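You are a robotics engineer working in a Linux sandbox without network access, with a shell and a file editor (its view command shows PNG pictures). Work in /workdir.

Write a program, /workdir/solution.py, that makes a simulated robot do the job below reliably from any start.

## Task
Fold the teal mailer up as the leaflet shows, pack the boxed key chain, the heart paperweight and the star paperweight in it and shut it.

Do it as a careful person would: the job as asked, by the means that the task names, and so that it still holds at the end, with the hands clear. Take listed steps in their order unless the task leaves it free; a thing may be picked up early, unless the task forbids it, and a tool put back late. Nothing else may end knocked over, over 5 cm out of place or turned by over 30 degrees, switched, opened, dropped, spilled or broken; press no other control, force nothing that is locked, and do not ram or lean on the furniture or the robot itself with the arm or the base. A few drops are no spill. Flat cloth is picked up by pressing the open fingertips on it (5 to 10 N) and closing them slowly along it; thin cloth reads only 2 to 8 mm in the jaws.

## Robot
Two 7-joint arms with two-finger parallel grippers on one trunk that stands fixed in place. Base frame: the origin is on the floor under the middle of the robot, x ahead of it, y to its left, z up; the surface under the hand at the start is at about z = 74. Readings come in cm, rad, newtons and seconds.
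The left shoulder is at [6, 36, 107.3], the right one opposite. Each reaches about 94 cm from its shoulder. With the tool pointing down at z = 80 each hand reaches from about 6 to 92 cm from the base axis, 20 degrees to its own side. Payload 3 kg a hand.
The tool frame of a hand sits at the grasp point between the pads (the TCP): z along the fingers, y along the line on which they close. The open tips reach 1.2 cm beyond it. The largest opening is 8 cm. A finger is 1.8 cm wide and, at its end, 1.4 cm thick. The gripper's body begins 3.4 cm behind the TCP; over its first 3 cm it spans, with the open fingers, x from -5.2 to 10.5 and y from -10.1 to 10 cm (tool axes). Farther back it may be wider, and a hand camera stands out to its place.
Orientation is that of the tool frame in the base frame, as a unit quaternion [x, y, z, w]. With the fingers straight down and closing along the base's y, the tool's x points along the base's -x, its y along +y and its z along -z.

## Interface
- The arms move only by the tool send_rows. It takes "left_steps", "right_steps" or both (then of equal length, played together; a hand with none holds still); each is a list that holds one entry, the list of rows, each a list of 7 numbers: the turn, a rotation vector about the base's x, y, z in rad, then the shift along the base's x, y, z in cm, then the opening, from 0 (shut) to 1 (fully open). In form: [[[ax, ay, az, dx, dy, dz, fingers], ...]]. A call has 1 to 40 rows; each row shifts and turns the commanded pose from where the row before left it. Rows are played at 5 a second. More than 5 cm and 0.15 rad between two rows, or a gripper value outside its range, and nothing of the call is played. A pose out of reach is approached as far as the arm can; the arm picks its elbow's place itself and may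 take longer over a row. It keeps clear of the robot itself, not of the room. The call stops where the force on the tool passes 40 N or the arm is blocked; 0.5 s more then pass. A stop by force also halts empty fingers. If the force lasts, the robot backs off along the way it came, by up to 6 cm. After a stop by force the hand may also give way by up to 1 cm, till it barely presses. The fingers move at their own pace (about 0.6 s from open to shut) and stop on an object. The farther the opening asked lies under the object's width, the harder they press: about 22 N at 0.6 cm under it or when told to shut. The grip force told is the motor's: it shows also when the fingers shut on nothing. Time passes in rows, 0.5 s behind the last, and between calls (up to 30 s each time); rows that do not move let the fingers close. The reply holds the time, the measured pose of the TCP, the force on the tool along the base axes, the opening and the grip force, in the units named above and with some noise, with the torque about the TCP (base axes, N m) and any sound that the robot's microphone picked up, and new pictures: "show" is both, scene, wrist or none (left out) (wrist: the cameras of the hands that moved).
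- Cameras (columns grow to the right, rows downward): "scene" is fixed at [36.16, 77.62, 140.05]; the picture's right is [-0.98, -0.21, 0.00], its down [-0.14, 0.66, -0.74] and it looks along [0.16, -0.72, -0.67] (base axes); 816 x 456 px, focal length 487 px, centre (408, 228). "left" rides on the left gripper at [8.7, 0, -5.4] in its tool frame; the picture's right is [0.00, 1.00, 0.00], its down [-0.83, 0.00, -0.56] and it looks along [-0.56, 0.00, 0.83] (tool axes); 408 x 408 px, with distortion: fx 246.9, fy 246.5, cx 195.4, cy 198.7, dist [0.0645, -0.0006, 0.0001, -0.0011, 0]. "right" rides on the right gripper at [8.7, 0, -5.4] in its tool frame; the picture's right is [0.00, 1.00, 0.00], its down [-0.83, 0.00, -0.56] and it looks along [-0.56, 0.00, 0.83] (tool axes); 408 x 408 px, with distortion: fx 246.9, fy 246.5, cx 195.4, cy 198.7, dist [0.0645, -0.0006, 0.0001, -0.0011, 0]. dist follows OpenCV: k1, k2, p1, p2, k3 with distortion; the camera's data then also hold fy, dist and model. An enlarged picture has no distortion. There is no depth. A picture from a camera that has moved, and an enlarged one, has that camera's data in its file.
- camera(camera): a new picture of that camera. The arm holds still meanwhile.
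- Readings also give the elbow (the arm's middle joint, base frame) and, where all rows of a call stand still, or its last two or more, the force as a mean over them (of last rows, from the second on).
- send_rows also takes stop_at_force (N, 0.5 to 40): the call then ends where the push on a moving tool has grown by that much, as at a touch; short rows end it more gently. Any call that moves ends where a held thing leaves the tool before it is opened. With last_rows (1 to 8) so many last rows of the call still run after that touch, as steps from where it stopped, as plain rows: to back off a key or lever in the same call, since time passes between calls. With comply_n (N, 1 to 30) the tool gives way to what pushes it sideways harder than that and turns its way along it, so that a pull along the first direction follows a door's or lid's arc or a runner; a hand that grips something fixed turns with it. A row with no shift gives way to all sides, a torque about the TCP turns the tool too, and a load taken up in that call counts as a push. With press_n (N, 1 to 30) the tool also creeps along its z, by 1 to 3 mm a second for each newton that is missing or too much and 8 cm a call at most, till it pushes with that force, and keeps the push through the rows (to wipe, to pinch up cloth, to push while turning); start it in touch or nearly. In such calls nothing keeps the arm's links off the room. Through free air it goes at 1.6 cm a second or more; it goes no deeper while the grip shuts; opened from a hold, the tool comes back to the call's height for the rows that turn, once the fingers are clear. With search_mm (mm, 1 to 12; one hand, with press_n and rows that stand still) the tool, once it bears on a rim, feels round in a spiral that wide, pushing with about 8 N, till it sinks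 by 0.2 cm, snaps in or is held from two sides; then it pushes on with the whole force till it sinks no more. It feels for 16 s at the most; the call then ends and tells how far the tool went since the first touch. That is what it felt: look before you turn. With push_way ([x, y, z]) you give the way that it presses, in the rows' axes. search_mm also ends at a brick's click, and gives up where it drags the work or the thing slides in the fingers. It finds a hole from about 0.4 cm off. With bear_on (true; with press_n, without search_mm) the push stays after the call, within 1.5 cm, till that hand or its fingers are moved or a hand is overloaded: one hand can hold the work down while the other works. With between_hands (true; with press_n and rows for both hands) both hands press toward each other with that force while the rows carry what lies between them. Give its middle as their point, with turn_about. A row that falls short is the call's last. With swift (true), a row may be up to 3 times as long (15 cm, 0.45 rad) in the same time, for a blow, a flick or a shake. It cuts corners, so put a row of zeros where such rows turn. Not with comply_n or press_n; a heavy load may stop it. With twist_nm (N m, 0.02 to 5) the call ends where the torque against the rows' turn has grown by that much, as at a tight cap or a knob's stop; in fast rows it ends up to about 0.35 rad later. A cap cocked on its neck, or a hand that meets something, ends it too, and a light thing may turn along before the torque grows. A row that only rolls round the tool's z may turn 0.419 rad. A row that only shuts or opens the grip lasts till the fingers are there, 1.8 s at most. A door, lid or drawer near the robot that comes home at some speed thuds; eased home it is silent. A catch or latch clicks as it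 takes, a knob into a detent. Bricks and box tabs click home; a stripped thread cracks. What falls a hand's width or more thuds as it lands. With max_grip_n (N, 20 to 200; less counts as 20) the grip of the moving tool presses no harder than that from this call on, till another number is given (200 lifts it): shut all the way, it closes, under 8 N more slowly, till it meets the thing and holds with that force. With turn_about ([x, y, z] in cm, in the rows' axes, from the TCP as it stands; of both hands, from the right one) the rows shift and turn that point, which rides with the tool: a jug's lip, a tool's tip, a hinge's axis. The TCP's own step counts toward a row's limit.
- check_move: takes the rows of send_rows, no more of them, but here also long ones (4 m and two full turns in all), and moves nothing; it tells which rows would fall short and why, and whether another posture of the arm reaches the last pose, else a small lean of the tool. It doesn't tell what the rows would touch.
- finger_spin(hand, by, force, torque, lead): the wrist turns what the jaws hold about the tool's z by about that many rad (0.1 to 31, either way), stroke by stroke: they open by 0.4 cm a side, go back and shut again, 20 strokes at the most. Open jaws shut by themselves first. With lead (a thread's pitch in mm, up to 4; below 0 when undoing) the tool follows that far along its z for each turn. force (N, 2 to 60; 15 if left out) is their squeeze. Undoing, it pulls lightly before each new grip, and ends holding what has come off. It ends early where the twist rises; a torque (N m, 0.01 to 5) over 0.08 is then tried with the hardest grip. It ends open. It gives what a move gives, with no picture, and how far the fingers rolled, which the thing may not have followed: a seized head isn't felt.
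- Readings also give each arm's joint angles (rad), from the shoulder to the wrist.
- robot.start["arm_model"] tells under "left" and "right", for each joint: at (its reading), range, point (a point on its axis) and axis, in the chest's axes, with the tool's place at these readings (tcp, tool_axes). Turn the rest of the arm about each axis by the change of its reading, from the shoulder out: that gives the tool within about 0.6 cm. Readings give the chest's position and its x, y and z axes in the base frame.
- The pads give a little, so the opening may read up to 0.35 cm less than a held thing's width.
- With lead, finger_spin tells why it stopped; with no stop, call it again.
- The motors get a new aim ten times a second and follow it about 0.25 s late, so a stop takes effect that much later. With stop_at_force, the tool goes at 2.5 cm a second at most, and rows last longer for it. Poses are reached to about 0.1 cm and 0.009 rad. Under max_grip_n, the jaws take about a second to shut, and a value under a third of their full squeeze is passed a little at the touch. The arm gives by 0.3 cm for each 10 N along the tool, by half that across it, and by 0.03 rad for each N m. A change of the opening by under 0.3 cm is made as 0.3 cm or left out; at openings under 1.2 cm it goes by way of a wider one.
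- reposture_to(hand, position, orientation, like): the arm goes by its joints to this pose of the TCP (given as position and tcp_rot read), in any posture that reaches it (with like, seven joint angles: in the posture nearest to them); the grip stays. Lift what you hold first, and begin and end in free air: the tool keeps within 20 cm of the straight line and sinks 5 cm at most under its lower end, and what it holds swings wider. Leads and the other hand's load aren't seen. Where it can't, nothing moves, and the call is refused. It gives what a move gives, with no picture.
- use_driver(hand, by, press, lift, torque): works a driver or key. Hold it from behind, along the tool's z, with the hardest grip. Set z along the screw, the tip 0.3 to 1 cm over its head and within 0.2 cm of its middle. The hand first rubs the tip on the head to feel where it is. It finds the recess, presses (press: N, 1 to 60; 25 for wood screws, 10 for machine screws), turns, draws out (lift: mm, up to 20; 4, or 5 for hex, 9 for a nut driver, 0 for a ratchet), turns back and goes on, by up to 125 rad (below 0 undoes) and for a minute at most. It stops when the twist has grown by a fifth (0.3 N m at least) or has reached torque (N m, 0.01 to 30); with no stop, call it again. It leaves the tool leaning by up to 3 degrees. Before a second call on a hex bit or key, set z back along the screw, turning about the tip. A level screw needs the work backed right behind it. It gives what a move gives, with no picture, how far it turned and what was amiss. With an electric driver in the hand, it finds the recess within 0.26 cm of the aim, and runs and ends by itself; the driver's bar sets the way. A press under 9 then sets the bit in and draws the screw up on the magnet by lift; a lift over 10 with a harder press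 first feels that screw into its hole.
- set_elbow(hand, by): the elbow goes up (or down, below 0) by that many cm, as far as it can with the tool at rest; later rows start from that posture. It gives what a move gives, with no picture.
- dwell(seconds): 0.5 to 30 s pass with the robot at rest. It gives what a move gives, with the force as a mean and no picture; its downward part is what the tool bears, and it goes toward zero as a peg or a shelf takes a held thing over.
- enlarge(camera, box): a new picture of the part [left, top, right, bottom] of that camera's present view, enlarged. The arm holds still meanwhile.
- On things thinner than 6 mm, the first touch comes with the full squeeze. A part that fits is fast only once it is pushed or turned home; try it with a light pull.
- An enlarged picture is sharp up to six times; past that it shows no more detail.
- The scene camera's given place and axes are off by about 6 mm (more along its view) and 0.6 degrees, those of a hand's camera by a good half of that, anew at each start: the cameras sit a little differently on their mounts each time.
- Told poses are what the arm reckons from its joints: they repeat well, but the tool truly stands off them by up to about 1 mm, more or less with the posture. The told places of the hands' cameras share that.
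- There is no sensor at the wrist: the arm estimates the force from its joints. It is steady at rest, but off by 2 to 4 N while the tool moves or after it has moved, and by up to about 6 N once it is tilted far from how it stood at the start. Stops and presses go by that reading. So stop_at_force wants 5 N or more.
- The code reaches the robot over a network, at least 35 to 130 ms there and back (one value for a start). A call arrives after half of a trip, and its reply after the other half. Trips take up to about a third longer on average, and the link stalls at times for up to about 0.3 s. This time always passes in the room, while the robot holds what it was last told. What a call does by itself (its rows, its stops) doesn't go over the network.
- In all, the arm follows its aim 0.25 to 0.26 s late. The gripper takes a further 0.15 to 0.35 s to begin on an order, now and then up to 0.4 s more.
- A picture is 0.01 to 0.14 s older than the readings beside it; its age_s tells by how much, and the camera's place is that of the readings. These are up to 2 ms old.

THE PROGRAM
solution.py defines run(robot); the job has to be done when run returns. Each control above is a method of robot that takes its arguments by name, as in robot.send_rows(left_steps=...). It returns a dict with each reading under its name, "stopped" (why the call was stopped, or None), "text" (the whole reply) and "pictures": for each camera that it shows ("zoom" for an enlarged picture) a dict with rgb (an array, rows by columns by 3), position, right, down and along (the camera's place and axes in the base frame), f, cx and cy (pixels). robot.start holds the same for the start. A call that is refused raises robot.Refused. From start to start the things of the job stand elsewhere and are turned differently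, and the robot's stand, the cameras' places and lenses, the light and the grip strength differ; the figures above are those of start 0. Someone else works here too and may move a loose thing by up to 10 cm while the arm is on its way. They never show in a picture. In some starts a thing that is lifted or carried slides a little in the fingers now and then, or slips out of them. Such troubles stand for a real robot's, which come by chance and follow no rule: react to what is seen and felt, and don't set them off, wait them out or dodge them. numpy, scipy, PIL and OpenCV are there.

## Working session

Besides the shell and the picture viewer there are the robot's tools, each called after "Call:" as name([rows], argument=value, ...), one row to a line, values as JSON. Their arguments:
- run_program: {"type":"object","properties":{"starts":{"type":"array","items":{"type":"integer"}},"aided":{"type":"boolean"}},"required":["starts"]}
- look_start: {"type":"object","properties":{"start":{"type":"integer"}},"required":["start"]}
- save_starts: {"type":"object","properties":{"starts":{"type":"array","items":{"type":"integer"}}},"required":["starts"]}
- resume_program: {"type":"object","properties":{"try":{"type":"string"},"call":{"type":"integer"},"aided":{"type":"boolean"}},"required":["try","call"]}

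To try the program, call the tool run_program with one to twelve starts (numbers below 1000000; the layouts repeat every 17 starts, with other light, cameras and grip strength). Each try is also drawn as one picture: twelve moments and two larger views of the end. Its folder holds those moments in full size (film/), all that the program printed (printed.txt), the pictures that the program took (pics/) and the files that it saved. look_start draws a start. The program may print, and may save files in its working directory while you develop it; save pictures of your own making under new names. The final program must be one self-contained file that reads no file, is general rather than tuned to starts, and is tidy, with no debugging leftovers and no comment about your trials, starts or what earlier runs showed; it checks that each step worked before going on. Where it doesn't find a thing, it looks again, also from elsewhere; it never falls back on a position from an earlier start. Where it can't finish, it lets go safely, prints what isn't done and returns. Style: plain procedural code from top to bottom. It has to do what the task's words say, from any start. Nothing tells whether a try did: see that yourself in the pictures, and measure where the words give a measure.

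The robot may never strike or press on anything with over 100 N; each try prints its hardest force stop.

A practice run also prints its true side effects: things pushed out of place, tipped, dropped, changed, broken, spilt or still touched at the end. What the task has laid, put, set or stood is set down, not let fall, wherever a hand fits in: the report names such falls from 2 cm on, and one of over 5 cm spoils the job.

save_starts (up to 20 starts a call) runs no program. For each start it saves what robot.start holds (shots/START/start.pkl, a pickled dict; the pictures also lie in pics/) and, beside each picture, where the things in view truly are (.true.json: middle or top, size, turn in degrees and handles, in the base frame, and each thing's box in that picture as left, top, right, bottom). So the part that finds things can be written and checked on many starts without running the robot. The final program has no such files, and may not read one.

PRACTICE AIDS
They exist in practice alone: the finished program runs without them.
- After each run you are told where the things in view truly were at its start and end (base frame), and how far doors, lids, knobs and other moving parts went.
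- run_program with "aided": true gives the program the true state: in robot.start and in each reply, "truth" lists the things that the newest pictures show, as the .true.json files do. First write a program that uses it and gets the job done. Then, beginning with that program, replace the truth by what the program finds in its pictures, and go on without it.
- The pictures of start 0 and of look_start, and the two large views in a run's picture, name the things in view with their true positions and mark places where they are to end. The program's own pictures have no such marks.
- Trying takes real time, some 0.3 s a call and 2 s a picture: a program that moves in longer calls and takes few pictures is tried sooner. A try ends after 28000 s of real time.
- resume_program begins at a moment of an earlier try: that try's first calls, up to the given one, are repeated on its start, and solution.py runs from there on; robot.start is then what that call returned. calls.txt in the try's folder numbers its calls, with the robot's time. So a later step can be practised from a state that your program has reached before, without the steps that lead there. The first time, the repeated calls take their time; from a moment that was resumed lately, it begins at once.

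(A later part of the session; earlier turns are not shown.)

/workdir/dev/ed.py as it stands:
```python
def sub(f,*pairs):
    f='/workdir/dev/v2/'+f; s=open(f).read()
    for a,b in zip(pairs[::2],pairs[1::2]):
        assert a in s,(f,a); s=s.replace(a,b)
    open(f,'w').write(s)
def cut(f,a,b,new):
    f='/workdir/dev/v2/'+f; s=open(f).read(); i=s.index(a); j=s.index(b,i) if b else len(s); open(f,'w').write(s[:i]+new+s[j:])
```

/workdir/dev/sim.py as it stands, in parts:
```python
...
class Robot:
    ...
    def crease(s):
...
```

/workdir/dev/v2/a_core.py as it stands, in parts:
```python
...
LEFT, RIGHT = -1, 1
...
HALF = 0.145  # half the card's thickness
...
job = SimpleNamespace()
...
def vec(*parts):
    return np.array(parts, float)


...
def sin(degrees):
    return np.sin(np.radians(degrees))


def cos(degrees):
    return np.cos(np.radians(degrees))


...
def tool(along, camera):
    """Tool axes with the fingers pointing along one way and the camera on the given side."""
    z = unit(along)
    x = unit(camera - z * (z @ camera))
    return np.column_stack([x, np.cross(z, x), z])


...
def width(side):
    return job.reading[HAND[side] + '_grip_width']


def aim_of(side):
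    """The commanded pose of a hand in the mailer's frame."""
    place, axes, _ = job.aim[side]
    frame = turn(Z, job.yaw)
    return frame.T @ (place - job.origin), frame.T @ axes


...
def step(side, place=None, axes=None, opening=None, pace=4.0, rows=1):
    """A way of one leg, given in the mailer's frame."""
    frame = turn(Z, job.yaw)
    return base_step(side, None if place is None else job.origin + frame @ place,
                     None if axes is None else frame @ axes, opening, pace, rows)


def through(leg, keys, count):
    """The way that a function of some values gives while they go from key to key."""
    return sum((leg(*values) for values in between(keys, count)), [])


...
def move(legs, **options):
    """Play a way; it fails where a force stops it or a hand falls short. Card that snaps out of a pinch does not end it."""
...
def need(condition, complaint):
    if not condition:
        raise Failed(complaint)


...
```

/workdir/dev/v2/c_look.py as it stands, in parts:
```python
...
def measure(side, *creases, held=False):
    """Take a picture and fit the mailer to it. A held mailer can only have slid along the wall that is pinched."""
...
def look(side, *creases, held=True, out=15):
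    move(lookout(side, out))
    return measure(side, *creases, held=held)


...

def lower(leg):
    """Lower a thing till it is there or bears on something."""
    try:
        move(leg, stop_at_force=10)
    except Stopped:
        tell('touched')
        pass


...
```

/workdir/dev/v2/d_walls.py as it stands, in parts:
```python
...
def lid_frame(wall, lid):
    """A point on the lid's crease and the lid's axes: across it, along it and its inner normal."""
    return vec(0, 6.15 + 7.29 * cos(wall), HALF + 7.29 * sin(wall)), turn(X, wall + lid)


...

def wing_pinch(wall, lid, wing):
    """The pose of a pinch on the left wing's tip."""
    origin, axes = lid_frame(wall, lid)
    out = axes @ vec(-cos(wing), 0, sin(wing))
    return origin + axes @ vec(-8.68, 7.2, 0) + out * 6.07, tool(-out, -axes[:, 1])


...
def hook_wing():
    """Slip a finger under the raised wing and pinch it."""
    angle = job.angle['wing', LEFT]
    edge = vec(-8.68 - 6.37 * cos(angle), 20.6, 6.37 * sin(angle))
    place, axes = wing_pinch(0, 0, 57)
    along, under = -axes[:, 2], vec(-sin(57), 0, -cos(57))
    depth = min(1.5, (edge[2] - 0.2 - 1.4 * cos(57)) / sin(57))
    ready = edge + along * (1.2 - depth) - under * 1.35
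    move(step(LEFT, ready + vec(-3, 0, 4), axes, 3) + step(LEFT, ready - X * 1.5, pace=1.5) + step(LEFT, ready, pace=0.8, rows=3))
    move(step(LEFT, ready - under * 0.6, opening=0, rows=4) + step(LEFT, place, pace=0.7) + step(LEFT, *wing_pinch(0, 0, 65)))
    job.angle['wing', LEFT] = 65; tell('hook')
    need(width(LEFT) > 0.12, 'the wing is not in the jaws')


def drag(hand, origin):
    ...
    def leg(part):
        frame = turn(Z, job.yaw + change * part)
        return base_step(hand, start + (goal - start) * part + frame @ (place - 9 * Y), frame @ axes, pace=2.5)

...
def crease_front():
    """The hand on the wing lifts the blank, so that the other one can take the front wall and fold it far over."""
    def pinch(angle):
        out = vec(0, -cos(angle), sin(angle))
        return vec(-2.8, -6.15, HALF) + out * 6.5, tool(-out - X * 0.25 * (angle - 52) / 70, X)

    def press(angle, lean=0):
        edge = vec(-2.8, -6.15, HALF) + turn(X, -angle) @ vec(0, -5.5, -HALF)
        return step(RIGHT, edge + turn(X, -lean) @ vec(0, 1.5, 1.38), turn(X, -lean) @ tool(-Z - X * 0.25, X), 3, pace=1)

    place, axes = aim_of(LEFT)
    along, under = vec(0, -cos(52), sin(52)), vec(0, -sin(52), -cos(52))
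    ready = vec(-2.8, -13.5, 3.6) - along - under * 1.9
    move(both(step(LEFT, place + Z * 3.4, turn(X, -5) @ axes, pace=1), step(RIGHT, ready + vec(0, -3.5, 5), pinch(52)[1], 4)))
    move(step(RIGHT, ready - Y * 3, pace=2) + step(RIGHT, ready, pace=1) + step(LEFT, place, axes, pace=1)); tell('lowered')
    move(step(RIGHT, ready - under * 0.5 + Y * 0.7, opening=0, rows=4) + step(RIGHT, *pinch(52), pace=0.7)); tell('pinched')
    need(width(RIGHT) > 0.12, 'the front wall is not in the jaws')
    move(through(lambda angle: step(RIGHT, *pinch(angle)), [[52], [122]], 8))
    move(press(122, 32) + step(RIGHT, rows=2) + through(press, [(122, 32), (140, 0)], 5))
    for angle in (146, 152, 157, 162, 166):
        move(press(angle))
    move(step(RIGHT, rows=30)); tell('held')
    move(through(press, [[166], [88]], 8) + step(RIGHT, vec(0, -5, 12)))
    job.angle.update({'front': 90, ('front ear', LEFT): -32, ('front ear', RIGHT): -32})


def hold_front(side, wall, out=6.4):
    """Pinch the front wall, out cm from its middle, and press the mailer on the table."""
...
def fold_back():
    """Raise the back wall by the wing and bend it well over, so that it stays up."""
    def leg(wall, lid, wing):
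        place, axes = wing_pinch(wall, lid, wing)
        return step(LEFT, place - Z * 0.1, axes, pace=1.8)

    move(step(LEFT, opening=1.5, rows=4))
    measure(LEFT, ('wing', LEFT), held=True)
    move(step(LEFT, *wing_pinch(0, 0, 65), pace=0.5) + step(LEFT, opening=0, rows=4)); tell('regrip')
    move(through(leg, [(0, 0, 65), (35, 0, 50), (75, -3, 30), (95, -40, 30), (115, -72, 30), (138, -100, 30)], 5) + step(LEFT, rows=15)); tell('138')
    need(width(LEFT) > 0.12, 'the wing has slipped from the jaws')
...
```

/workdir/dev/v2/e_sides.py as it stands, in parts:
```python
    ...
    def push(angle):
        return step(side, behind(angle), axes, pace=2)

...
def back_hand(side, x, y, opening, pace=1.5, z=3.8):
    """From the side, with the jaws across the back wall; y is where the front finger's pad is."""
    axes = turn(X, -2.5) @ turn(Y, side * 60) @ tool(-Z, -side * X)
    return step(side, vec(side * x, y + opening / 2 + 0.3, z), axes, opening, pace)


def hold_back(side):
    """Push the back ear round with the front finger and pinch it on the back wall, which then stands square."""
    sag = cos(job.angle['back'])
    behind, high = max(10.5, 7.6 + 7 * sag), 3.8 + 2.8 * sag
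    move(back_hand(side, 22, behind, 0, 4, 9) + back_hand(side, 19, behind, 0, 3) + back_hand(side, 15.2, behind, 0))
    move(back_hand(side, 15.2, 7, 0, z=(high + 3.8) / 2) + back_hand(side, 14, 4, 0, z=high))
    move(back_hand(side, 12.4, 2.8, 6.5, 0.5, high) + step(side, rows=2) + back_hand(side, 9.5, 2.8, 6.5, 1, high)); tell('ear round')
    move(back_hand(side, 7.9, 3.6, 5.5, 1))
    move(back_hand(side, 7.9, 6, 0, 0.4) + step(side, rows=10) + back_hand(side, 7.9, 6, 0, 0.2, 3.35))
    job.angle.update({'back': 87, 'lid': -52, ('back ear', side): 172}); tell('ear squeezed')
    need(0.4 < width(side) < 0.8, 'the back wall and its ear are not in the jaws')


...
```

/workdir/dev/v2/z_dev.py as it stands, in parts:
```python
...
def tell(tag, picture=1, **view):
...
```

```bash
cd /workdir; for s in 20 31; do echo == $s; cat runs/051_start$s/log.txt | cut -c1-220; done
```

```text
== 20
  v1 q1.00 d 0.2,0.4,0.1 -0/0 
#13  22 survey: d -0.1,-0.0,0.1 -0/0 |  | L -0,-0,-1 w8.00 R -0,-0,1 w8.00 
  v7 hea 0.84 e0.2,-0.4 -5; sta 0.87 e-0.1,-0.4 0; box 0.94 e-0.1,-0.1 0
  v8 hea 0.92 e0.1,-0.5 -5; sta 0.79 e-0.2,-0.6 6; box 0.93 e-0.0,-0.2 0
  v9 box 0.93 e-0.1,-0.2 0
#22  36 gripped: d -0.1,-0.0,0.1 -0/0 |  | L -0,-1,1 w8.00 R -1,-1,1 w5.12 
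#24  39 carried: d -0.1,-0.0,0.1 -0/0 |  | L -1,-0,-0 w8.00 R -1,0,1 w5.12 
  v10 hea 0.86 e0.2,-0.4 -5; sta 0.85 e-0.0,-0.3 0
  v11 sta 0.85 e-0.2,-0.3 -3
#33  52 gripped: d -0.1,-0.0,0.1 -0/0 |  | L -1,-0,-0 w8.00 R -2,-0,3 w4.13 
#35  55 carried: d -0.1,-0.0,0.1 -0/0 |  | L -1,0,0 w8.00 R -2,1,2 w4.13 
  v12 hea 0.88 e0.2,-0.4 -5
  v13 hea 0.93 e0.3,-0.5 1
#44  69 gripped: d -0.1,-0.0,0.1 -0/0 |  | L -2,-1,-0 w8.00 R -0,-1,1 w4.26 
#46  74 carried: d -0.1,-0.0,0.1 -0/0 |  | L -2,-0,-0 w8.00 R -2,-0,0 w4.26 
#49  80 cleared: d -0.1,-0.0,0.1 -0/0 |  | L -2,-0,0 w8.00 R -2,-0,1 w7.97 
  v14 q1.00 d -0.2,0.1,0.1 -0/0 
#61 102 pushed: d -6.9,-6.8,0.1 -37/0 |  | L -1,-1,-1 w0.00 R 0,-1,0 w7.97 
  v15 q1.00 d -0.1,-0.1,0.1 -0/0 
#73 123 pushed: d -6.4,-6.7,0.2 -36/0 |  | L 0,-2,-0 w0.00 R -1,-1,1 w7.97 
  v16 q1.00 d -0.1,-0.1,0.2 0/0 
  v17 q0.99 d 0.0,-0.0,0.2 0/0 lw0/0
#84 144 prise: d 0.5,-0.0,0.2 -1/0 | lw13 | L 4,-2,0 w7.30 R 0,-1,1 w7.97 
  v18 q0.99 d -0.0,-0.1,0.2 -0/0 lw12/13
#93 160 prise: d 0.5,-0.0,0.2 -0/0 | lw20 | L 4,-2,0 w7.30 R 1,-2,1 w7.97 
  v19 q1.00 d -0.0,-0.2,0.2 -0/0 lw18/20
#102 175 prise: d 0.1,-0.1,0.2 -0/0 | lw28 | L 4,-2,-0 w7.26 R 0,-2,2 w7.97 
  v20 q0.99 d -0.1,-0.2,0.2 -0/0 lw25/28
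#107 181 hook: d 0.0,-0.1,0.3 -0/1 | lw63 | L -1,0,-1 w0.22 R 1,1,0 w7.97 
#109 183 drag: d -0.0,-0.1,0.2 0/0 |  | L -2,-1,0 w0.22 R 1,1,1 w7.97 
  v21 q1.00 d 0.0,0.0,0.2 0/0 lw64/64
#114 191 lowered: d -0.1,0.1,1.5 0/7 | lid4 B3 | L -2,-1,1 w0.22 R 1,-2,1 w3.97 
#116 193 pinched: d 0.0,-0.2,0.7 0/4 | lid-0 F46 | L -1,-5,-0 w0.22 R -1,4,1 w0.26 
#125 210 held: d 0.0,0.6,0.1 1/0 | lfe-70 lw66 B1 F160 rfe-70 | L -3,7,1 w0.22 R 2,-6,11 w3.04 
#128 217 holds: d 0.1,0.1,0.2 0/0 | lfe-36 F87 rfe-36 | L -2,-0,-1 w0.22 R 2,-0,8 w0.29 
  v22 q0.56 d -1.2,-1.1,0.2 -5/1 lw63/56
#132 222 regrip: d -0.9,0.0,0.2 -2/1 |  | L -5,1,0 w0.26 R 3,-1,9 w0.29 
#135 233 138: d -0.8,-0.3,0.1 -2/0 | lid-96 lw32 B135 | L -11,2,5 w0.26 R 8,-5,14 w0.29 
#138 239 free: d -1.0,0.1,0.2 -1/0 | lid-48 lw37 B64 | L -1,-1,-1 w3.97 R 0,-0,6 w0.29 
  v23 q0.92 d 0.1,-0.2,0.1 -1/0 B65/64 lid-48/-48 lw37/37 lfe-36/-36 lbe-1/-1
#145 250 holds: d 0.1,0.2,0.2 0/0 | B62 | L -0,-1,-1 w7.97 R 1,-2,12 w0.29 
  v24 q0.94 d -0.1,-0.1,0.2 0/0 B63/62 lid-48/-49
#150 262 ear in: d 0.0,0.3,0.2 0/0 | lfe163 | L 0,-0,0 w0.00 R 1,-2,11 w0.29 
#152 264 ear free: d 0.0,0.3,0.2 0/0 | lfe92 | L -0,-0,0 w0.00 R 1,-2,10 w0.29 
#156 273 ear round: d 0.4,0.5,0.1 -3/0 | lid-50 B66 lbe42 | L -16,-1,7 w6.53 R 4,-2,11 w0.29 
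#159 278 ear squeezed: d 1.0,0.9,0.1 -7/0 | B90 lbe62 | L -9,-1,16 w3.81 R 6,-2,13 w0.38 
not done: the back wall and its ear are not in the jaws
#160 278 FAILED: d 1.0,0.9,0.1 -7/0 |  | L -9,-1,16 w3.81 R 6,-2,13 w0.38 
== 31
  v1 q1.00 d 0.0,0.3,0.1 0/0 
#13  22 survey: d 0.1,-0.0,0.1 0/0 |  | L 1,-0,-0 w7.99 R 2,-1,-2 w7.99 
  v7 sta 0.91 e0.1,-0.0 1; hea 0.88 e-0.1,0.3 3; box 0.94 e-0.1,-0.0 1
  v8 box 0.94 e-0.0,0.0 -2
  v9 box 0.95 e0.1,0.1 1
#22  35 gripped: d 0.1,-0.0,0.1 0/0 |  | L 1,0,-0 w7.99 R -1,-2,-0 w5.13 
#24  37 carried: d 0.1,-0.0,0.1 0/0 |  | L 1,-1,-0 w7.99 R -2,-1,-2 w5.13 
  v10 sta 0.86 e0.2,0.1 1; hea 0.86 e0.0,0.4 3; box 0.93 e-0.1,-0.0 1
  v11 hea 0.92 e-0.1,0.5 0
#33  49 gripped: d 0.1,-0.0,0.1 0/0 |  | L 1,-0,0 w7.99 R 0,-2,-1 w2.24 
trying again, as the heart paperweight is not in the jaws
#34  49 RETRY: d 0.1,-0.0,0.1 0/0 |  | L 1,-0,0 w7.99 R 0,-2,-1 w2.24 
  v12 sta 0.85 e0.2,0.1 1; hea 0.91 e0.1,0.3 3; box 0.94 e-0.1,-0.1 -2
  v13 hea 0.93 e0.1,0.5 3
#44  61 gripped: d 0.1,-0.0,0.1 0/0 |  | L 1,-0,-0 w7.99 R -1,-1,-0 w4.37 
#46  64 carried: d 0.1,-0.0,0.1 0/0 |  | L 0,-0,0 w7.99 R 1,1,-1 w4.37 
  v14 sta 0.88 e0.1,0.0 1; box 0.97 e-0.1,-0.1 1
  v15 sta 0.85 e-0.0,0.1 1
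#55  78 gripped: d 0.1,-0.0,0.1 0/0 |  | L 2,-1,-1 w7.99 R -1,-2,-0 w4.16 
#57  82 carried: d 0.1,-0.0,0.1 0/0 |  | L 1,-0,-1 w7.99 R 1,-3,-2 w4.13 
#60  89 cleared: d 0.1,-0.0,0.1 0/0 |  | L -0,-0,-0 w7.99 R 2,-1,-2 w7.99 
  v16 q1.00 d 0.0,0.0,0.1 0/0 
  v17 q1.00 d 0.1,0.1,0.1 0/0 lw0/0
#71 108 prise: d 0.6,0.0,0.2 -1/0 | lw13 | L 1,1,-1 w7.26 R 1,-0,-2 w7.99 
  v18 q0.99 d -0.1,0.0,0.2 -0/0 lw12/13
#80 128 prise: d 0.6,-0.1,0.2 -1/0 | lw23 | L 1,1,1 w7.32 R 0,-2,-1 w7.99 
  v19 q1.00 d -0.0,0.1,0.2 0/0 lw22/23
#85 135 hook: d -0.0,0.1,0.2 0/0 | lw64 | L 1,1,-0 w0.24 R 1,-1,-1 w7.99 
#87 137 drag: d -0.2,0.0,0.2 0/0 |  | L 0,-1,2 w0.24 R 1,-1,-2 w7.99 
  v20 q1.00 d 0.1,0.1,0.2 1/0 lw67/64
#92 146 lowered: d 0.2,0.2,1.4 1/6 | B3 lid3 | L 1,0,-0 w0.24 R 1,-2,-1 w4.02 
#94 147 pinched: d 0.2,0.2,0.4 1/2 | lid0 F46 | L 1,-1,-1 w0.24 R 0,1,-1 w0.27 
#103 164 held: d 0.3,0.6,0.1 2/0 | B0 lw65 lfe-68 F160 rfe-68 | L -0,4,0 w0.24 R 1,-5,9 w3.02 
#106 170 holds: d 0.3,0.2,0.2 1/0 | lfe-33 F86 rfe-33 | L 2,-2,-1 w0.24 R 3,2,9 w0.27 
  v21 q0.64 d -0.6,-0.6,0.2 -3/0 lw60/57
#110 175 regrip: d -0.4,0.0,0.2 -0/0 |  | L -1,1,-1 w0.24 R 1,-0,9 w0.27 
#113 185 138: d -0.4,-0.3,0.5 1/2 | B56 lw48 lo2 lid36 F88 | L 2,9,15 w2.19 R -1,-4,13 w0.27 
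#116 192 free: d -0.4,-0.3,0.2 1/0 | B33 lw37 lo0 lid10 | L 1,0,-2 w4.00 R 2,-4,8 w0.27 
  v22 q0.96 d 0.1,-0.1,0.2 0/0 B40/33 lid0/10 lw34/37 lfe-32/-33 lbe-0/1
not done: the back wall does not stay up
#119 193 FAILED: d 0.1,-0.3,0.2 1/0 |  | L 0,0,-1 w7.99 R 2,-4,9 w0.27 
```

```bash
cd /workdir; ls runs/051_start20/ runs/051_start20/pics | tr '\n' ' '; sed -n 150,165p runs/051_start20/calls.txt | cut -c1-200; cat dev/sheet.py; cat dev/tv.py
```

```text
runs/051_start20/: calls.txt film film.png log.txt pics printed.txt solution.py view01.pkl view02.pkl view03.pkl view04.pkl view05.pkl view06.pkl view07.pkl view08.pkl view09.pkl view10.pkl view11.pkl view12.pkl view13.pkl view14.pkl view15.pkl view16.pkl view17.pkl view18.pkl view19.pkl view20.pkl view21.pkl view22.pkl view23.pkl view24.pkl  runs/051_start20/pics: 000_left.json 000_left.png 000_right.json 000_right.png 000_scene.json 000_scene.png 003_left.json 003_left.png 006_left.json 006_left.png 008_left.json 008_left.png 011_right.json 011_right.png 013_right.json 013_right.png 016_right.json 016_right.png 018_right.json 018_right.png 021_right.json 021_right.png 023_right.json 023_right.png 034_right.json 034_right.png 037_right.json 037_right.png 048_right.json 048_right.png 051_right.json 051_right.png 064_left.json 064_left.png 077_scene.json 077_scene.png 079_left.json 079_left.png 092_scene.json 092_scene.png 094_left.json 094_left.png 097_left.json 097_left.png 105_scene.json 105_scene.png 107_left.json 107_left.png 115_scene.json 115_scene.png 117_left.json 117_left.png 125_scene.json 125_scene.png 127_left.json 127_left.png 130_scene.json 130_scene.png 132_scene.json 132_scene.png 134_right.json 134_right.png 137_scene.json 137_scene.png 139_scene.json 139_scene.png 149_scene.json 149_scene.png 152_scene.json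 152_scene.png 154_left.json 154_left.png 156_scene.json 156_scene.png 159_scene.json 159_scene.png 162_scene.json 162_scene.png 164_left.json 164_left.png 169_scene.json 169_scene.png 171_left.json 171_left.png 174_scene.json 174_scene.png 176_scene.json 176_scene.png 180_scene.json 180_scene.png 183_scene.json 183_scene.png 184_scene.json 184_scene.png 150 261.9 s camera
151 263.8 s send_rows
152 263.9 s camera
153 268.3 s send_rows
154 270.1 s send_rows
155 273.0 s send_rows
156 273.1 s camera
157 274.4 s send_rows
158 277.8 s send_rows
159 277.9 s camera
160 278.1 s camera
import sys,glob,os
from PIL import Image,ImageDraw
# usage: sheet.py run cols width name...
run=sorted(glob.glob(f'/workdir/runs/{sys.argv[1]}*'))[-1]; cols=int(sys.argv[2]); w=int(sys.argv[3])
fs=[]
for n in sys.argv[4:]:
    g=sorted(glob.glob(f'{run}/pics/{n}*.png')+glob.glob(f'{run}/{n}*.png'))
    fs+=g
ims=[Image.open(f).convert('RGB') for f in fs]
ims=[i.resize((w,int(w*i.size[1]/i.size[0])),Image.LANCZOS) for i in ims]
rows=[ims[i:i+cols] for i in range(0,len(ims),cols)]
Wd=Image.new('RGB',(w*cols,sum(max(i.size[1] for i in r) for r in rows)));y=0;k=0
for r in rows:
    for j,i in enumerate(r):
        ImageDraw.Draw(i).text((3,3),os.path.basename(fs[k]),fill=(255,0,0));k+=1
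        Wd.paste(i,(j*w,y))
    y+=max(i.size[1] for i in r)
Wd.save('/workdir/tmp/a.png');print(len(fs),Wd.size)
"""tv.py START FIRST LAST [view]: run stages of v2 in the replica"""
import sys,pickle,glob; sys.path.insert(0,'/workdir/dev')
import sim,numpy as np
g={}; exec(compile(''.join(open(f).read() for f in sorted(glob.glob('/workdir/dev/v2/[a-z]_*.py'))),'prog','exec'),g); globals().update(g)
ST=[survey,clear_table,raise_walls,fold_sides,fold_flaps,pack_all,shut]
def new(**kw):
    r=sim.Robot(**kw); r.args=kw; r.film=True; r.view={}; return r
def keep(r,name): pickle.dump((r.args,r.save(),{k:v for k,v in vars(job).items() if k!='robot'}),open(f'/workdir/tmp/{name}.pkl','wb'))
def resume(name):
    args,z,d=pickle.load(open(f'/workdir/tmp/{name}.pkl','rb')); r=new(**args); r.load(z); vars(job).update(d,robot=r); return r
if __name__=='__main__':
    s,a,b=map(int,sys.argv[1:4])
    if a==0: r=new(start=s); begin(r)
    else: r=resume('v%d_%d'%(s,a-1))
    if len(sys.argv)>4: r.view=eval(sys.argv[4])
    try:
        for k in range(a,b+1): r.frames=[]; ST[k](); keep(r,'v%d_%d'%(s,k))
    except Failed as e: print('FAILED',e); tell('failed')
    finally:
        if r.frames: r.sheet(cols=4)
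        import cv2; cv2.imwrite('/workdir/tmp/b.png',r.last[...,::-1])
```

```bash
cd /workdir; for s in 21 23 25 26; do echo == $s; grep -v -e '^  v[0-9]* [hsb]' -e gripped -e carried runs/051_start$s/log.txt | cut -c1-200; done
```

```text
== 21
  v1 q1.00 d 0.1,-0.3,0.1 1/0 
#13  23 survey: d 0.1,-0.0,0.1 1/0 |  | L -2,1,-0 w8.00 R 1,0,-1 w8.00 
#49  81 cleared: d 0.1,-0.0,0.1 1/0 |  | L -2,1,0 w8.00 R -0,-0,-0 w8.00 
  v14 q1.00 d 0.1,-0.0,0.1 1/0 
#61 104 pushed: d 6.6,-6.7,0.1 37/0 |  | L -2,2,-0 w0.00 R 0,-1,-1 w8.00 
  v15 q1.00 d 0.0,0.1,0.1 0/0 
#73 124 pushed: d 4.6,-5.2,0.1 30/0 |  | L -1,2,-2 w0.00 R 0,0,-0 w8.00 
  v16 q1.00 d 0.0,0.2,0.1 1/0 
  v17 q0.99 d -0.1,0.1,0.1 0/0 lw1/0
#84 143 prise: d 0.5,-0.0,0.2 -1/0 | lw14 | L 1,4,-0 w7.25 R -0,-1,-1 w8.00 
  v18 q1.00 d -0.0,0.0,0.2 0/0 lw13/14
#93 163 prise: d 0.4,-0.0,0.2 0/0 | lw24 | L -2,4,0 w7.28 R 1,-0,-0 w8.00 
  v19 q0.99 d -0.1,0.0,0.2 0/0 lw21/24
#98 170 hook: d -0.5,0.2,0.5 0/2 | ro2 lw63 | L -1,2,-1 w0.25 R 0,1,-1 w8.00 
#100 172 drag: d -0.9,-0.2,0.6 -1/2 | lid-2 | L 1,1,-2 w0.25 R 1,-1,-2 w8.00 
  v20 q0.82 d 0.4,-0.3,0.6 1/2 lw59/62
#105 183 lowered: d 0.5,-0.2,1.9 1/6 | ro0 B2 lid2 | L -1,3,-1 w0.25 R 1,-2,1 w4.00 
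#107 185 pinched: d 0.6,-0.4,0.9 1/3 | F47 lid-2 tuck2 | L -1,-1,-4 w0.25 R 0,5,2 w0.28 
#116 202 held: d 0.7,0.5,0.1 3/0 | F160 lfe-69 rfe-69 lw65 | L -2,7,-2 w0.25 R -0,-6,7 w3.04 
#119 208 holds: d 1.0,0.1,0.3 2/1 | F87 lfe-34 rfe-34 | L 1,-2,-2 w0.25 R -3,1,4 w0.28 
  v21 q0.29 d -0.9,-0.7,0.4 -2/2 lw53/49
not done: the mailer is not as expected
#122 210 FAILED: d -0.9,-0.7,0.4 -2/2 | lid-0 lw49 | L -1,0,-3 w1.46 R -1,0,1 w0.28 
== 23
  v1 q1.00 d 0.5,-0.5,0.1 -1/0 
#13  23 survey: d 0.1,-0.1,0.1 -0/0 |  | L -1,1,-0 w7.99 R -2,0,1 w7.99 
#40  67 cleared: d 0.1,-0.1,0.1 -0/0 |  | L -1,1,-0 w7.99 R 1,-0,0 w7.96 
  v13 q1.00 d 0.1,0.1,0.1 -0/0 
#52  88 pushed: d 0.1,9.2,0.2 -35/0 |  | L -1,2,-1 w0.00 R 1,-0,0 w7.96 
  v14 q1.00 d -0.2,-0.0,0.2 0/0 
#64 108 pushed: d -6.7,-6.8,0.2 -38/0 |  | L 1,2,-1 w0.00 R -1,-0,0 w7.96 
  v15 q1.00 d 0.0,-0.1,0.2 0/0 
#76 129 pushed: d -5.3,-6.3,0.2 -34/0 |  | L -2,-1,-0 w0.00 R 1,-0,2 w7.96 
  v16 q1.00 d 0.1,0.1,0.2 -0/0 
  v17 q0.99 d 0.2,0.1,0.2 -0/0 lw1/0
#87 153 prise: d 1.1,0.1,0.2 -1/0 | lw14 | L -1,1,1 w7.25 R -0,-0,1 w7.96 
  v18 q1.00 d 0.2,0.1,0.2 -0/0 lw12/14
#96 172 prise: d 0.8,-0.0,0.2 -1/0 | lw24 | L -0,-1,-1 w7.25 R -1,-1,0 w7.96 
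  v19 q1.00 d 0.0,0.1,0.2 0/0 lw22/24
#101 179 hook: d -0.0,0.2,0.5 0/2 | lw63 | L -3,-1,-0 w0.26 R -1,-1,0 w7.96 
#103 182 drag: d -0.1,0.2,0.4 0/2 |  | L -3,-2,0 w0.26 R -0,-1,0 w7.96 
  v20 q0.88 d 0.4,-0.0,0.5 1/2 lw63/63
#108 190 lowered: d 0.4,-0.1,1.7 1/7 | lid4 B3 | L -2,-1,2 w0.26 R 3,-2,1 w3.96 
#110 192 pinched: d 0.4,-0.2,0.9 1/4 | lid-0 F45 | L -2,-3,0 w0.26 R 2,1,2 w0.30 
#119 208 held: d 1.0,0.8,0.1 3/0 | lfe-68 lw65 lid1 F160 rfe-68 | L -1,3,-0 w0.26 R -0,-4,9 w3.03 
#122 215 holds: d 1.0,0.4,0.2 3/0 | lfe-34 B1 F86 rfe-34 | L -1,-2,-0 w0.26 R -2,-0,8 w0.30 
  v21 q0.40 d -2.4,-1.8,0.3 -9/1 lw60/50
not done: the mailer is not as expected
#125 217 FAILED: d -2.4,-1.8,0.3 -9/1 | lw50 | L -2,-1,-1 w1.48 R -1,-1,8 w0.30 
== 25
  v1 q1.00 d -1.0,-0.1,0.1 0/0 
#13  24 survey: d -0.1,-0.1,0.1 -0/0 |  | L -0,0,-1 w8.00 R 2,2,1 w8.00 
#49  84 cleared: d -0.1,-0.1,0.1 -0/0 |  | L 1,-1,0 w8.00 R -0,1,-0 w8.00 
  v14 q1.00 d -0.3,-0.0,0.1 -0/0 
#61 106 pushed: d -6.8,-6.5,0.1 -37/0 |  | L 1,1,-1 w0.00 R -0,2,-1 w8.00 
  v15 q1.00 d -0.2,-0.1,0.1 -0/0 
  v16 q0.99 d -0.1,-0.1,0.1 -0/0 lw0/0
#72 125 prise: d 0.7,-0.2,0.2 -0/0 | lw13 | L 0,2,-1 w7.30 R -1,0,1 w8.00 
  v17 q1.00 d -0.1,-0.0,0.2 0/0 lw13/13
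#81 145 prise: d 0.5,-0.2,0.2 -2/0 | lw24 | L 1,1,-1 w7.28 R 0,0,-1 w8.00 
  v18 q0.99 d -0.1,-0.1,0.2 -0/0 lw22/24
#86 153 hook: d -0.2,-0.1,0.5 1/2 | lw62 | L -1,1,2 w0.25 R -0,2,-0 w8.00 
#88 155 drag: d -0.1,-0.0,0.5 0/2 |  | L -0,-1,-0 w0.25 R -0,2,0 w8.00 
  v19 q0.88 d 0.2,-0.2,0.5 0/2 lw60/63
#93 165 lowered: d 0.3,-0.2,1.6 0/6 | lid3 B2 | L -2,-2,1 w0.25 R -0,2,-0 w4.00 
#95 167 pinched: d 0.3,-0.5,0.6 0/2 | F48 lid-1 | L 1,-5,-1 w0.25 R -0,6,-0 w0.25 
#104 184 held: d 0.5,0.4,0.1 2/0 | lfe-72 F161 lw65 rfe-72 | L -3,6,-1 w0.25 R -1,-3,11 w3.00 
#107 191 holds: d 0.5,0.0,0.3 1/1 | lfe-38 F88 B1 rfe-38 | L 1,-2,-1 w0.25 R -3,2,4 w0.28 
  v20 q0.40 d -1.8,-1.8,0.3 -8/2 lw62/51
not done: the mailer is not as expected
#110 193 FAILED: d -1.8,-1.8,0.3 -8/2 | lw51 | L -1,-0,-1 w1.48 R -0,1,4 w0.28 
== 26
  v1 q1.00 d 0.4,-0.1,0.1 0/0 
#13  24 survey: d -0.0,-0.1,0.1 0/0 |  | L -1,-1,0 w8.02 R -0,0,-0 w8.02 
#49  81 cleared: d -0.0,-0.1,0.1 0/0 |  | L -0,-0,1 w8.02 R 1,-1,-0 w8.02 
  v14 q1.00 d 0.0,-0.1,0.1 0/0 
#61 102 pushed: d -6.6,-7.1,0.2 -37/0 |  | L -0,-0,-2 w0.00 R 1,0,0 w8.02 
  v15 q1.00 d -0.0,-0.1,0.2 -1/0 
#73 123 pushed: d -6.4,-6.7,0.1 -37/0 |  | L -0,-0,0 w0.00 R 2,1,0 w8.02 
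  v16 q1.00 d -0.1,0.0,0.1 -0/0 
  v17 q0.97 d -0.4,-0.0,0.1 -1/0 lw-1/0
#84 143 prise: d 0.1,0.0,0.2 -2/0 | lw14 | L 3,-2,3 w7.30 R 0,1,0 w8.02 
  v18 q0.96 d -0.4,-0.1,0.2 -1/0 lw11/14
#93 163 prise: d -0.0,-0.0,0.2 -1/0 | lw20 | L 0,-0,2 w7.26 R -0,-0,0 w8.02 
  v19 q0.96 d -0.2,-0.0,0.2 -0/0 lw17/20
#102 179 prise: d -0.1,0.1,0.2 -0/0 | lw28 | L 1,0,1 w7.26 R 0,0,-0 w8.02 
  v20 q0.97 d -0.4,-0.1,0.2 -1/0 lw24/28
#107 186 hook: d -0.4,0.1,0.5 -1/2 | lw63 | L -0,-0,2 w0.27 R 0,1,0 w8.02 
#109 188 drag: d -0.4,0.1,0.5 0/2 |  | L -2,-0,1 w0.27 R -0,0,0 w8.02 
  v21 q0.91 d 0.1,-0.1,0.5 0/2 lw59/63
#114 196 lowered: d 0.1,0.0,1.7 0/7 | lid3 B2 | L -1,1,2 w0.27 R -0,2,-1 w3.99 
#116 198 pinched: d 0.2,-0.3,0.7 0/3 | lid-1 F47 | L 0,-2,-1 w0.27 R -1,4,0 w0.27 
#125 215 held: d 0.2,0.4,0.1 1/0 | lfe-68 lw65 F160 rfe-68 | L 1,4,2 w0.27 R -1,-3,11 w3.04 
#128 222 holds: d 0.4,0.1,0.3 1/1 | lfe-34 B1 F87 rfe-34 | L 4,-3,1 w0.27 R -3,1,6 w0.27 
  v22 q0.38 d -0.1,0.1,0.3 1/1 lw55/54
not done: the mailer is not as expected
#131 224 FAILED: d -0.1,0.1,0.3 1/1 | lw54 | L 2,-1,1 w1.48 R -1,0,6 w0.27 
```

```bash
cd /workdir/dev; cat ed.py rs.sh sh.sh; cat > /tmp/e1.py <<'EOF'
from ed import *
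sub('d_walls',
'''def wing_pinch(wall, lid, wing):
    """The pose of a pinch on the left wing's tip."""
    origin, axes = lid_frame(wall, lid)
    out = axes @ vec(-cos(wing), 0, sin(wing))
    return origin + axes @ vec(-8.68, 7.2, 0) + out * 6.07, tool(-out, -axes[:, 1])
''','''def wing_pinch(wall, lid, wing, along=7.2, reach=6.07):
    """The pose of a pinch on the left wing, so far along the lid and out from the wing's crease."""
    origin, axes = lid_frame(wall, lid)
    out = axes @ vec(-cos(wing), 0, sin(wing))
    return origin + axes @ vec(-8.68, along, 0) + out * reach, tool(-out, -axes[:, 1])
''',
'''    """Slip a finger under the raised wing and pinch it."""''','''    """Slip a finger under the raised wing and pinch it. The blank may ride up on the finger, so it is then set down."""''',
'''    need(width(LEFT) > 0.12, 'the wing is not in the jaws')
''','''    need(width(LEFT) > 0.12, 'the wing is not in the jaws')
    lower(step(LEFT, aim_of(LEFT)[0] - Z * 1.8, pace=0.15), 7); tell('down %.2f' % (aim_of(LEFT)[0][2] - wing_pinch(0, 0, 65)[0][2]))
''',
'''    job.angle.update({'front': 90, ('front ear', LEFT): -32, ('front ear', RIGHT): -32})
''','''    job.angle.update({'front': 90, ('front ear', LEFT): -32, ('front ear', RIGHT): -32})
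    look(RIGHT, 'front', ('front ear', LEFT), ('front ear', RIGHT), held=False)
    need(job.angle['front'] > 65, 'the front wall does not stay up')
''',
'''    def leg(wall, lid, wing):
        place, axes = wing_pinch(wall, lid, wing)
        return step(LEFT, place - Z * 0.1, axes, pace=1.8)

    move(step(LEFT, opening=1.5, rows=4))
    measure(LEFT, ('wing', LEFT), held=True)
    move(step(LEFT, *wing_pinch(0, 0, 65), pace=0.5) + step(LEFT, opening=0, rows=4)); tell('regrip')
''','''    def leg(wall, lid, wing):
        place, axes = wing_pinch(wall, lid, wing, y - 13.44, (z - HALF) / sin(65))
        return step(LEFT, place - Z * 0.1, axes, pace=1.8)

    _, y, z = aim_of(LEFT)[0]
    tell('pinch off %.2f %.2f %.2f' % tuple(aim_of(LEFT)[0] - wing_pinch(0, 0, 65, 7.2, (z - HALF) / sin(65))[0]), 0)
''')
sub('c_look','''def lower(leg):
    """Lower a thing till it is there or bears on something."""
    try:
        move(leg, stop_at_force=10)''','''def lower(leg, force=10):
    """Lower a thing till it is there or bears on something."""
    try:
        move(leg, stop_at_force=force)''')
cut('e_sides','''    sag = cos(job.angle['back'])''','''    move(back_hand(side, 7.9, 3.6, 5.5, 1))''','''    def push(angle, opening=0, pace=1.5, x=None, z=3.8):
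        y = 7.25 + (3.4 * cos(wall) - 3.8 * sin(angle)) / sin(wall)
        return back_hand(side, x or 11 + 3.8 * cos(angle), y, opening, pace, z)

    wall = job.angle['back']
    move(push(-38, 0, 4, 22, 9) + push(-38, 0, 3, 19) + push(-38) + through(push, [[-38], [65]], 7)); tell('ear 65')
    move(push(65, 5.5, 0.7) + step(side, rows=2) + push(65, 5.5, 1, 9.5)); tell('ear round')
''')
EOF
python /tmp/e1.py; sed -n 20,50p v2/e_sides.py
```

```text
def sub(f,*pairs):
    f='/workdir/dev/v2/'+f; s=open(f).read()
    for a,b in zip(pairs[::2],pairs[1::2]):
        assert a in s,(f,a); s=s.replace(a,b)
    open(f,'w').write(s)
def cut(f,a,b,new):
    f='/workdir/dev/v2/'+f; s=open(f).read(); i=s.index(a); j=s.index(b,i) if b else len(s); open(f,'w').write(s[:i]+new+s[j:])
# rs.sh FIRST LAST starts... : replica runs, two at a time, output in tmp/rN.txt
a=$1; b=$2; shift 2
echo "$@" | tr ' ' '\n' | OMP_NUM_THREADS=1 xargs -P2 -I{} sh -c "timeout 550 python /workdir/dev/tv.py {} $a $b > /workdir/tmp/r{}.txt 2>&1"
# sh.sh starts: the notable lines of replica runs
for s in "$@"; do echo == $s; grep -E 'FAIL|\[|>|Error|pushed|shut' /workdir/tmp/r$s.txt | sed 's/| L [-0-9,]* w[-0-9.]* R [-0-9,]* w[-0-9.]*/|/; s/[LR].tip>table:[0-9]//; s/R.shank>front wall:[0-4]//' | grep -E 'FAIL|\[|>|Error|pushed|shut' | cut -c1-170; done


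def back_hand(side, x, y, opening, pace=1.5, z=3.8):
    """From the side, with the jaws across the back wall; y is where the front finger's pad is."""
    axes = turn(X, -2.5) @ turn(Y, side * 60) @ tool(-Z, -side * X)
    return step(side, vec(side * x, y + opening / 2 + 0.3, z), axes, opening, pace)


def hold_back(side):
    """Push the back ear round with the front finger and pinch it on the back wall, which then stands square."""
    sag = cos(job.angle['back'])
    behind, high = max(10.5, 7.6 + 7 * sag), 3.8 + 2.8 * sag
    move(back_hand(side, 22, behind, 0, 4, 9) + back_hand(side, 19, behind, 0, 3) + back_hand(side, 15.2, behind, 0))
    move(back_hand(side, 15.2, 7, 0, z=(high + 3.8) / 2) + back_hand(side, 14, 4, 0, z=high))
    move(back_hand(side, 12.4, 2.8, 6.5, 0.5, high) + step(side, rows=2) + back_hand(side, 9.5, 2.8, 6.5, 1, high)); tell('ear round')
    move(back_hand(side, 7.9, 3.6, 5.5, 1))
    move(back_hand(side, 7.9, 6, 0, 0.4) + step(side, rows=10) + back_hand(side, 7.9, 6, 0, 0.2, 3.35))
    job.angle.update({'back': 87, 'lid': -52, ('back ear', side): 172}); tell('ear squeezed')
    need(0.4 < width(side) < 0.8, 'the back wall and its ear are not in the jaws')


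def release_back(side):
    move(back_hand(side, 7.9, 4, 4, 0.5) + back_hand(side, 12.5, 3, 6, 2) + back_hand(side, 19, 3, 6, 4, 8) + hover(side))
    job.angle['back ear', side] = 104


def side_hand(side, x, z, lean, offset, y=-0.5):
    """Jaws along the box's length, leaning outward; (x, z) is on the fingertips' line, offset cm outward of its middle."""
    tilt = turn(Y, side * lean)
    return vec(side * x, y, z) + tilt @ vec(-side * offset, 0, 1.2), tilt @ tool(-Z, -Y)
Traceback (most recent call last):
  File "/tmp/e1.py", line 1, in <module>
    from ed import *
ModuleNotFoundError: No module named 'ed'
```

```bash
cd /workdir/dev; sed -i "s#f='/workdir/dev/v2/'+f;#f='/workdir/dev/v2/'+f.replace('.py','')+'.py';#" ed.py; sed -i 's/push(65, 5.5, 0.7) + step(side, rows=2)/push(65, 5.5) + step(side, rows=4)/' /tmp/e1.py; PYTHONPATH=. python /tmp/e1.py; ls ../tmp/v*_1.pkl; (time sh rs.sh 2 3 3 4) 2>&1 | grep real; cut -c1-190 ../tmp/r3.txt | tail -42
```

```text
../tmp/v14_1.pkl
../tmp/v15_1.pkl
../tmp/v1_1.pkl
../tmp/v2_1.pkl
../tmp/v3_1.pkl
../tmp/v4_1.pkl
../tmp/v6_1.pkl
../tmp/v8_1.pkl
../tmp/v9_1.pkl
real	1m4.173s
#71 204 holds: d -0.0,0.0,0.2 0/0 | F87 lfe-34 rfe-34 | L 1,2,5 w0.27 R 0,-0,13 w0.27 
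#71 204 pinch off -0.22 0.43 0.00: d -0.0,0.0,0.2 0/0 |  | L 1,2,5 w0.27 R 0,-0,13 w0.27 
#73 214 138: d 0.0,-0.0,0.1 -0/0 | B138 lid-100 lfe-32 lbe-3 lw30 rfe-32 rbe-3 | L -5,1,4 w0.27 R 0,-0,11 w0.27 
#75 220 free: d 0.0,-0.0,0.2 -0/0 | B72 lid-52 lbe-0 lw33 rbe-0 | L 0,0,0 w4.00 R 0,-0,10 w0.27 
  v0 q0.99 d -0.0,0.0,0.2 0/0 B69/72 lid-50/-53 lw30/32 lfe-34/-32 lbe-1/-0
#81 229 holds: d -0.1,-0.0,0.2 0/0 | B69 lid-55 | L 0,0,0 w8.00 R -0,-0,13 w0.28 
  v0 q0.99 d -0.0,-0.0,0.2 -0/0 B67/68 lid-54/-55
#85 239 ear in: d 0.1,0.1,0.2 -0/0 | B67 lid-57 lfe160 lw30 rfe-31 | L -1,1,0 w-0.33 R -0,-0,11 w0.27 L.shank>l front ear:1 [l q4 0.7]
#86 240 ear free: d 0.1,0.1,0.2 -0/0 | lfe94 | L 0,0,0 w-0.32 R -0,0,11 w0.27 
#87 246 ear 65: d 0.0,0.1,0.2 -0/0 | B87 lfe93 lbe57 | L -1,1,0 w-0.33 R 0,0,10 w0.27 L.shank>l back ear:1
#88 249 ear round: d 0.2,0.2,0.1 -1/0 | B76 lbe120 lw29 | L -2,0,1 w5.50 R 0,0,9 w0.27 L.cam>l lid wing:0
#90 254 ear squeezed: d 0.1,0.1,0.1 -1/0 | B87 lid-68 lfe91 lbe172 lw32 | L -2,1,13 w0.66 R 1,-0,8 w0.27 L.palm>l lid wing:0 L.shank>back wall:2 L.bracket>l lid wing:1
#92 264 ear 65: d 0.1,0.1,0.2 -1/0 | lfe90 lw30 rbe67 | L -3,1,10 w0.65 R 1,1,0 w-0.33 L.bracket>l lid wing:1 R.shank>r back ear:0
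#93 267 ear round: d 0.2,0.3,0.2 0/0 | F89 rbe126 rw12 | L -3,2,10 w0.65 R 4,-0,-1 w5.51 L.bracket>l lid wing:2 R.palm>r lid wing:2
#95 271 ear squeezed: d 0.2,0.2,0.2 0/0 | rbe172 rw22 | L -3,1,8 w0.65 R 5,-0,6 w0.70 L.bracket>l lid wing:2 R.palm>r lid wing:4 R.bracket>r lid wing:1
  v0 q0.97 d 0.1,-0.0,0.2 -0/0 lid-66/-66 lfe90/88
#102 284 lifted: d 0.1,-0.5,2.8 -3/20 | lid-57 lfe88 lbe100 lo3 rw12 | L 0,0,0 w6.50 R 0,-0,-0 w0.69 R.palm>r lid wing:3 R.bracket>r lid wing:3
#104 288 down: d -0.0,0.2,0.2 -0/0 | B86 lid-59 lw35 lo14 lt8 li8 | L -0,0,-0 w6.51 R 2,0,9 w0.69 R.palm>r lid wing:5 R.bracket>r lid wing:3 L.shank>l inner wall:3 L.palm>l lid wing:0
#105 293 upright: d -0.0,0.2,0.1 -0/0 | lid-61 lfe90 lbe98 lw34 lo90 rw15 | L -1,-0,0 w6.51 R 4,0,8 w0.68 R.palm>r lid wing:5 R.bracket>r lid wing:3
#106 296 let go: d -0.0,0.2,0.2 -0/0 | lo50 lt0 li0 | L 0,0,0 w3.30 R 4,0,7 w0.68 R.palm>r lid wing:3 R.bracket>r lid wing:3 L.shank>l inner wall:0
#108 301 180: d -0.0,0.2,0.1 -1/0 | lw32 lo88 lt81 li17 | L 0,0,4 w3.33 R 5,0,6 w0.68 R.palm>r lid wing:4 R.bracket>r lid wing:3 L.shank>l inner wall:3
#110 303 down: d -0.1,0.2,0.1 -1/0 | lbe92 lo90 lt97 li50 | L -0,0,2 w3.36 R 4,0,6 w0.68 R.palm>r lid wing:3 R.bracket>r lid wing:2
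    heard: click, click
#111 306 w 0.9: d -0.0,0.2,0.1 -0/0 | lbe90 lt90 li90 | L -0,-0,0 w0.93 R 4,1,5 w0.68 R.palm>r lid wing:3 R.bracket>r lid wing:3
#112 307 pressed: d -0.0,0.2,0.1 -0/0 | lid-62 | L -1,0,21 w0.93 R 4,1,5 w0.67 R.palm>r lid wing:3 R.bracket>r lid wing:3 L.palm>l wall top:11
#113 311 off: d -0.1,0.2,0.1 -0/0 |  | L 0,0,0 w2.50 R 3,0,4 w0.67 R.palm>r lid wing:3 R.bracket>r lid wing:2 L.palm>l wall top:10
  v0 q0.99 d -0.0,-0.1,0.1 -0/0 lo91/90 lid-62/-62 lw28/30
#117 319 holds: d -0.1,0.1,0.1 0/0 |  | L 0,1,14 w0.28 R 1,-0,3 w0.67 R.palm>r lid wing:3 R.bracket>r lid wing:2
  v0 q0.98 d -0.1,-0.1,0.2 0/0 lid-59/-56 rfe-36/-30
#122 334 ear in: d 0.0,0.2,0.2 0/0 | B84 lid-57 lw30 rfe161 rbe99 rw5 | L -0,1,10 w0.27 R 1,1,0 w-0.33 R.palm>r lid wing:1 R.shank>r front ear:1
#123 336 ear free: d 0.0,0.1,0.2 0/0 | rfe95 | L -0,1,10 w0.27 R 0,0,0 w-0.32 
#125 339 lifted: d 0.0,0.7,2.9 -0/23 | ro-2 | L 0,-0,-1 w0.27 R -0,0,1 w6.51 
#127 344 down: d -0.1,0.1,0.2 1/0 | lid-60 rfe93 ro14 rt8 ri8 | L -0,0,10 w0.27 R 0,-0,-0 w6.51 R.shank>r inner wall:2
#128 348 upright: d -0.1,0.1,0.2 1/0 | rbe97 ro90 | L -0,0,9 w0.27 R 0,-0,0 w6.51 
#129 351 let go: d -0.1,0.1,0.2 1/0 | ro50 rt0 ri0 | L -0,0,8 w0.27 R 0,0,0 w3.30 
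#131 357 180: d -0.1,0.1,0.1 1/0 | rfe91 ro88 rt81 ri17 | L -1,0,8 w0.27 R -0,-0,4 w3.34 R.shank>r inner wall:1
#133 359 down: d -0.1,0.1,0.1 1/0 | rbe90 rt94 ri55 | L -2,0,7 w0.27 R -1,0,1 w3.32 
    heard: click, click
#134 361 w 0.9: d -0.1,0.1,0.1 1/0 | ro90 rt90 ri90 | L -2,0,7 w0.27 R -2,-0,0 w0.95 
#135 363 pressed: d -0.1,0.1,0.1 1/0 |  | L -2,0,7 w0.27 R -2,0,21 w0.95 R.palm>r wall top:11
#136 366 off: d -0.1,0.1,0.1 1/0 |  | L -2,0,6 w0.27 R 0,0,0 w2.50 R.palm>r wall top:9
  v0 q1.00 d -0.1,-0.1,0.1 0/0 ro91/90 lid-62/-59 rw8/5
```

```bash
cd /workdir/dev; grep -A9 hook ../tmp/r3.txt | cut -c1-170;  grep -A12 hook ../tmp/r4.txt | cut -c1-170; grep -c FAIL ../tmp/r4.txt
```

```text
#52 164 hook: d -0.1,0.1,0.2 -0/0 | lw64 | L -0,0,0 w0.27 R 0,0,0 w8.00 
#53 168 down -1.80: d -0.1,0.0,0.2 -0/0 | lw59 | L -8,-0,34 w0.30 R 0,0,0 w8.00 
#54 169 drag: d -0.8,-0.6,0.2 -0/0 | lw64 | L -1,-3,8 w0.27 R 0,0,0 w8.00 
  v0 q1.00 d -0.0,0.0,0.2 -0/0 lw59/64
#58 176 lowered: d 0.1,0.2,1.3 0/7 | F2 B4 lid3 | L -1,-0,8 w0.27 R 0,-0,-0 w4.01 
#59 178 pinched: d 0.1,-0.0,0.5 0/3 | F46 lid0 | L -0,-5,7 w0.27 R -1,6,0 w0.28 R.shank>front wall:4
#67 195 held: d 0.1,0.2,0.2 0/0 | F163 B-0 lfe-64 rfe-64 | L 0,2,5 w0.27 R 0,-2,5 w3.05 
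  v0 q1.00 d -0.0,0.0,0.2 0/0 F94/95 lfe-33/-35 rfe-38/-35
#71 204 holds: d -0.0,0.0,0.2 0/0 | F87 lfe-34 rfe-34 | L 1,2,5 w0.27 R 0,-0,13 w0.27 
#71 204 pinch off -0.22 0.43 0.00: d -0.0,0.0,0.2 0/0 |  | L 1,2,5 w0.27 R 0,-0,13 w0.27 
#44 147 hook: d 0.3,0.0,0.2 -0/0 | lw62 | L 2,-1,4 w0.28 R 0,0,0 w8.00 
#45 150 touched: d 0.1,0.0,0.2 -0/0 | lw57 | L 4,-0,6 w0.30 R 0,0,0 w8.00 
#45 150 down -0.29: d 0.1,0.0,0.2 -0/0 |  | L 4,-0,6 w0.30 R 0,0,0 w8.00 
#46 152 drag: d -0.8,-0.2,0.2 -1/0 | lw61 | L -1,-0,2 w0.27 R 0,0,0 w8.00 
  v0 q1.00 d -0.0,0.0,0.2 -0/0 lw57/61
#50 160 lowered: d 0.1,0.2,1.3 0/7 | F2 B4 lid3 | L -0,-0,2 w0.27 R 0,-0,-0 w4.01 R.shank>front wall:0
#51 162 pinched: d 0.2,-0.2,0.6 0/3 | F47 lid-1 | L 1,-6,3 w0.27 R -1,4,0 w0.28 R.shank>front wall:5
#59 179 held: d 0.3,0.3,0.1 1/0 | F163 B-0 lfe-64 rfe-64 | L -1,3,2 w0.27 R 0,-2,5 w3.05 [r q3 0.0]
  v0 q1.00 d -0.0,-0.0,0.2 -0/0 F92/95 lfe-32/-35 rfe-35/-35
#63 188 holds: d -0.0,-0.0,0.2 -0/0 | F87 lfe-34 rfe-34 | L -0,1,1 w0.27 R -0,-0,13 w0.27 
#63 188 pinch off -0.21 -0.07 0.00: d -0.0,-0.0,0.2 -0/0 |  | L -0,1,1 w0.27 R -0,-0,13 w0.27 
#65 198 138: d -0.1,0.0,0.1 1/0 | B138 lid-102 lfe-32 lbe-4 lw31 rfe-32 rbe-4 | L -1,-1,6 w0.27 R -0,-0,11 w0.27 
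#67 204 free: d -0.1,0.0,0.2 1/0 | B72 lid-53 lbe-0 lw33 rbe-0 | L 0,0,0 w4.00 R -0,-0,10 w0.27 
0
```

```bash
cd /workdir/dev; grep -n "stop_at_force" -B3 -A12 sim.py | cut -c1-220 | head -90
```

```text
167-        for i in range(int(round(t*100))):
168-            s.tick()
169-            if i%20==19: s.watch()
170:    def send_rows(s,left_steps=None,right_steps=None,show=None,stop_at_force=None,max_grip_n=None,**kw):
171-        assert not kw,kw
172-        rows={h:np.array(v[0],float) for h,v in (('left',left_steps),('right',right_steps)) if v}; s.calls+=1; stop=None; n=len(next(iter(rows.values())))
173-        for v in rows.values():
174-            if len(v)!=n or n>40 or np.linalg.norm(v[:,:3],axis=1).max()>.15 or np.linalg.norm(v[:,3:6],axis=1).max()>5 or v[:,6].min()<0 or v[:,6].max()>1: raise s.Refused('rows')
175-        F0={h:s.force(h) for h in rows}
176-        for i in range(n):
177-            W={}
178-            for h,v in rows.items():
179-                s.gq[h].append((s.d.time+.02,v[i,6]*8)); t=np.arange(1,21)[:,None]/20; p=s.p[h]+t*v[i,3:6]; R=Rot.from_rotvec(t*v[i,:3])*s.R[h]; W[h]=(p/100,R.as_quat()[:,[3,0,1,2]])
180-                s.p[h]=p[-1]; s.R[h]=R[-1]; a=s.arm[h]
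181-                if np.abs(v[i,:6]).max()>0:
182-                    a.q,e,er=a.ik(p[-1],R[-1].as_matrix(),a.q,pull=s.pull)
```

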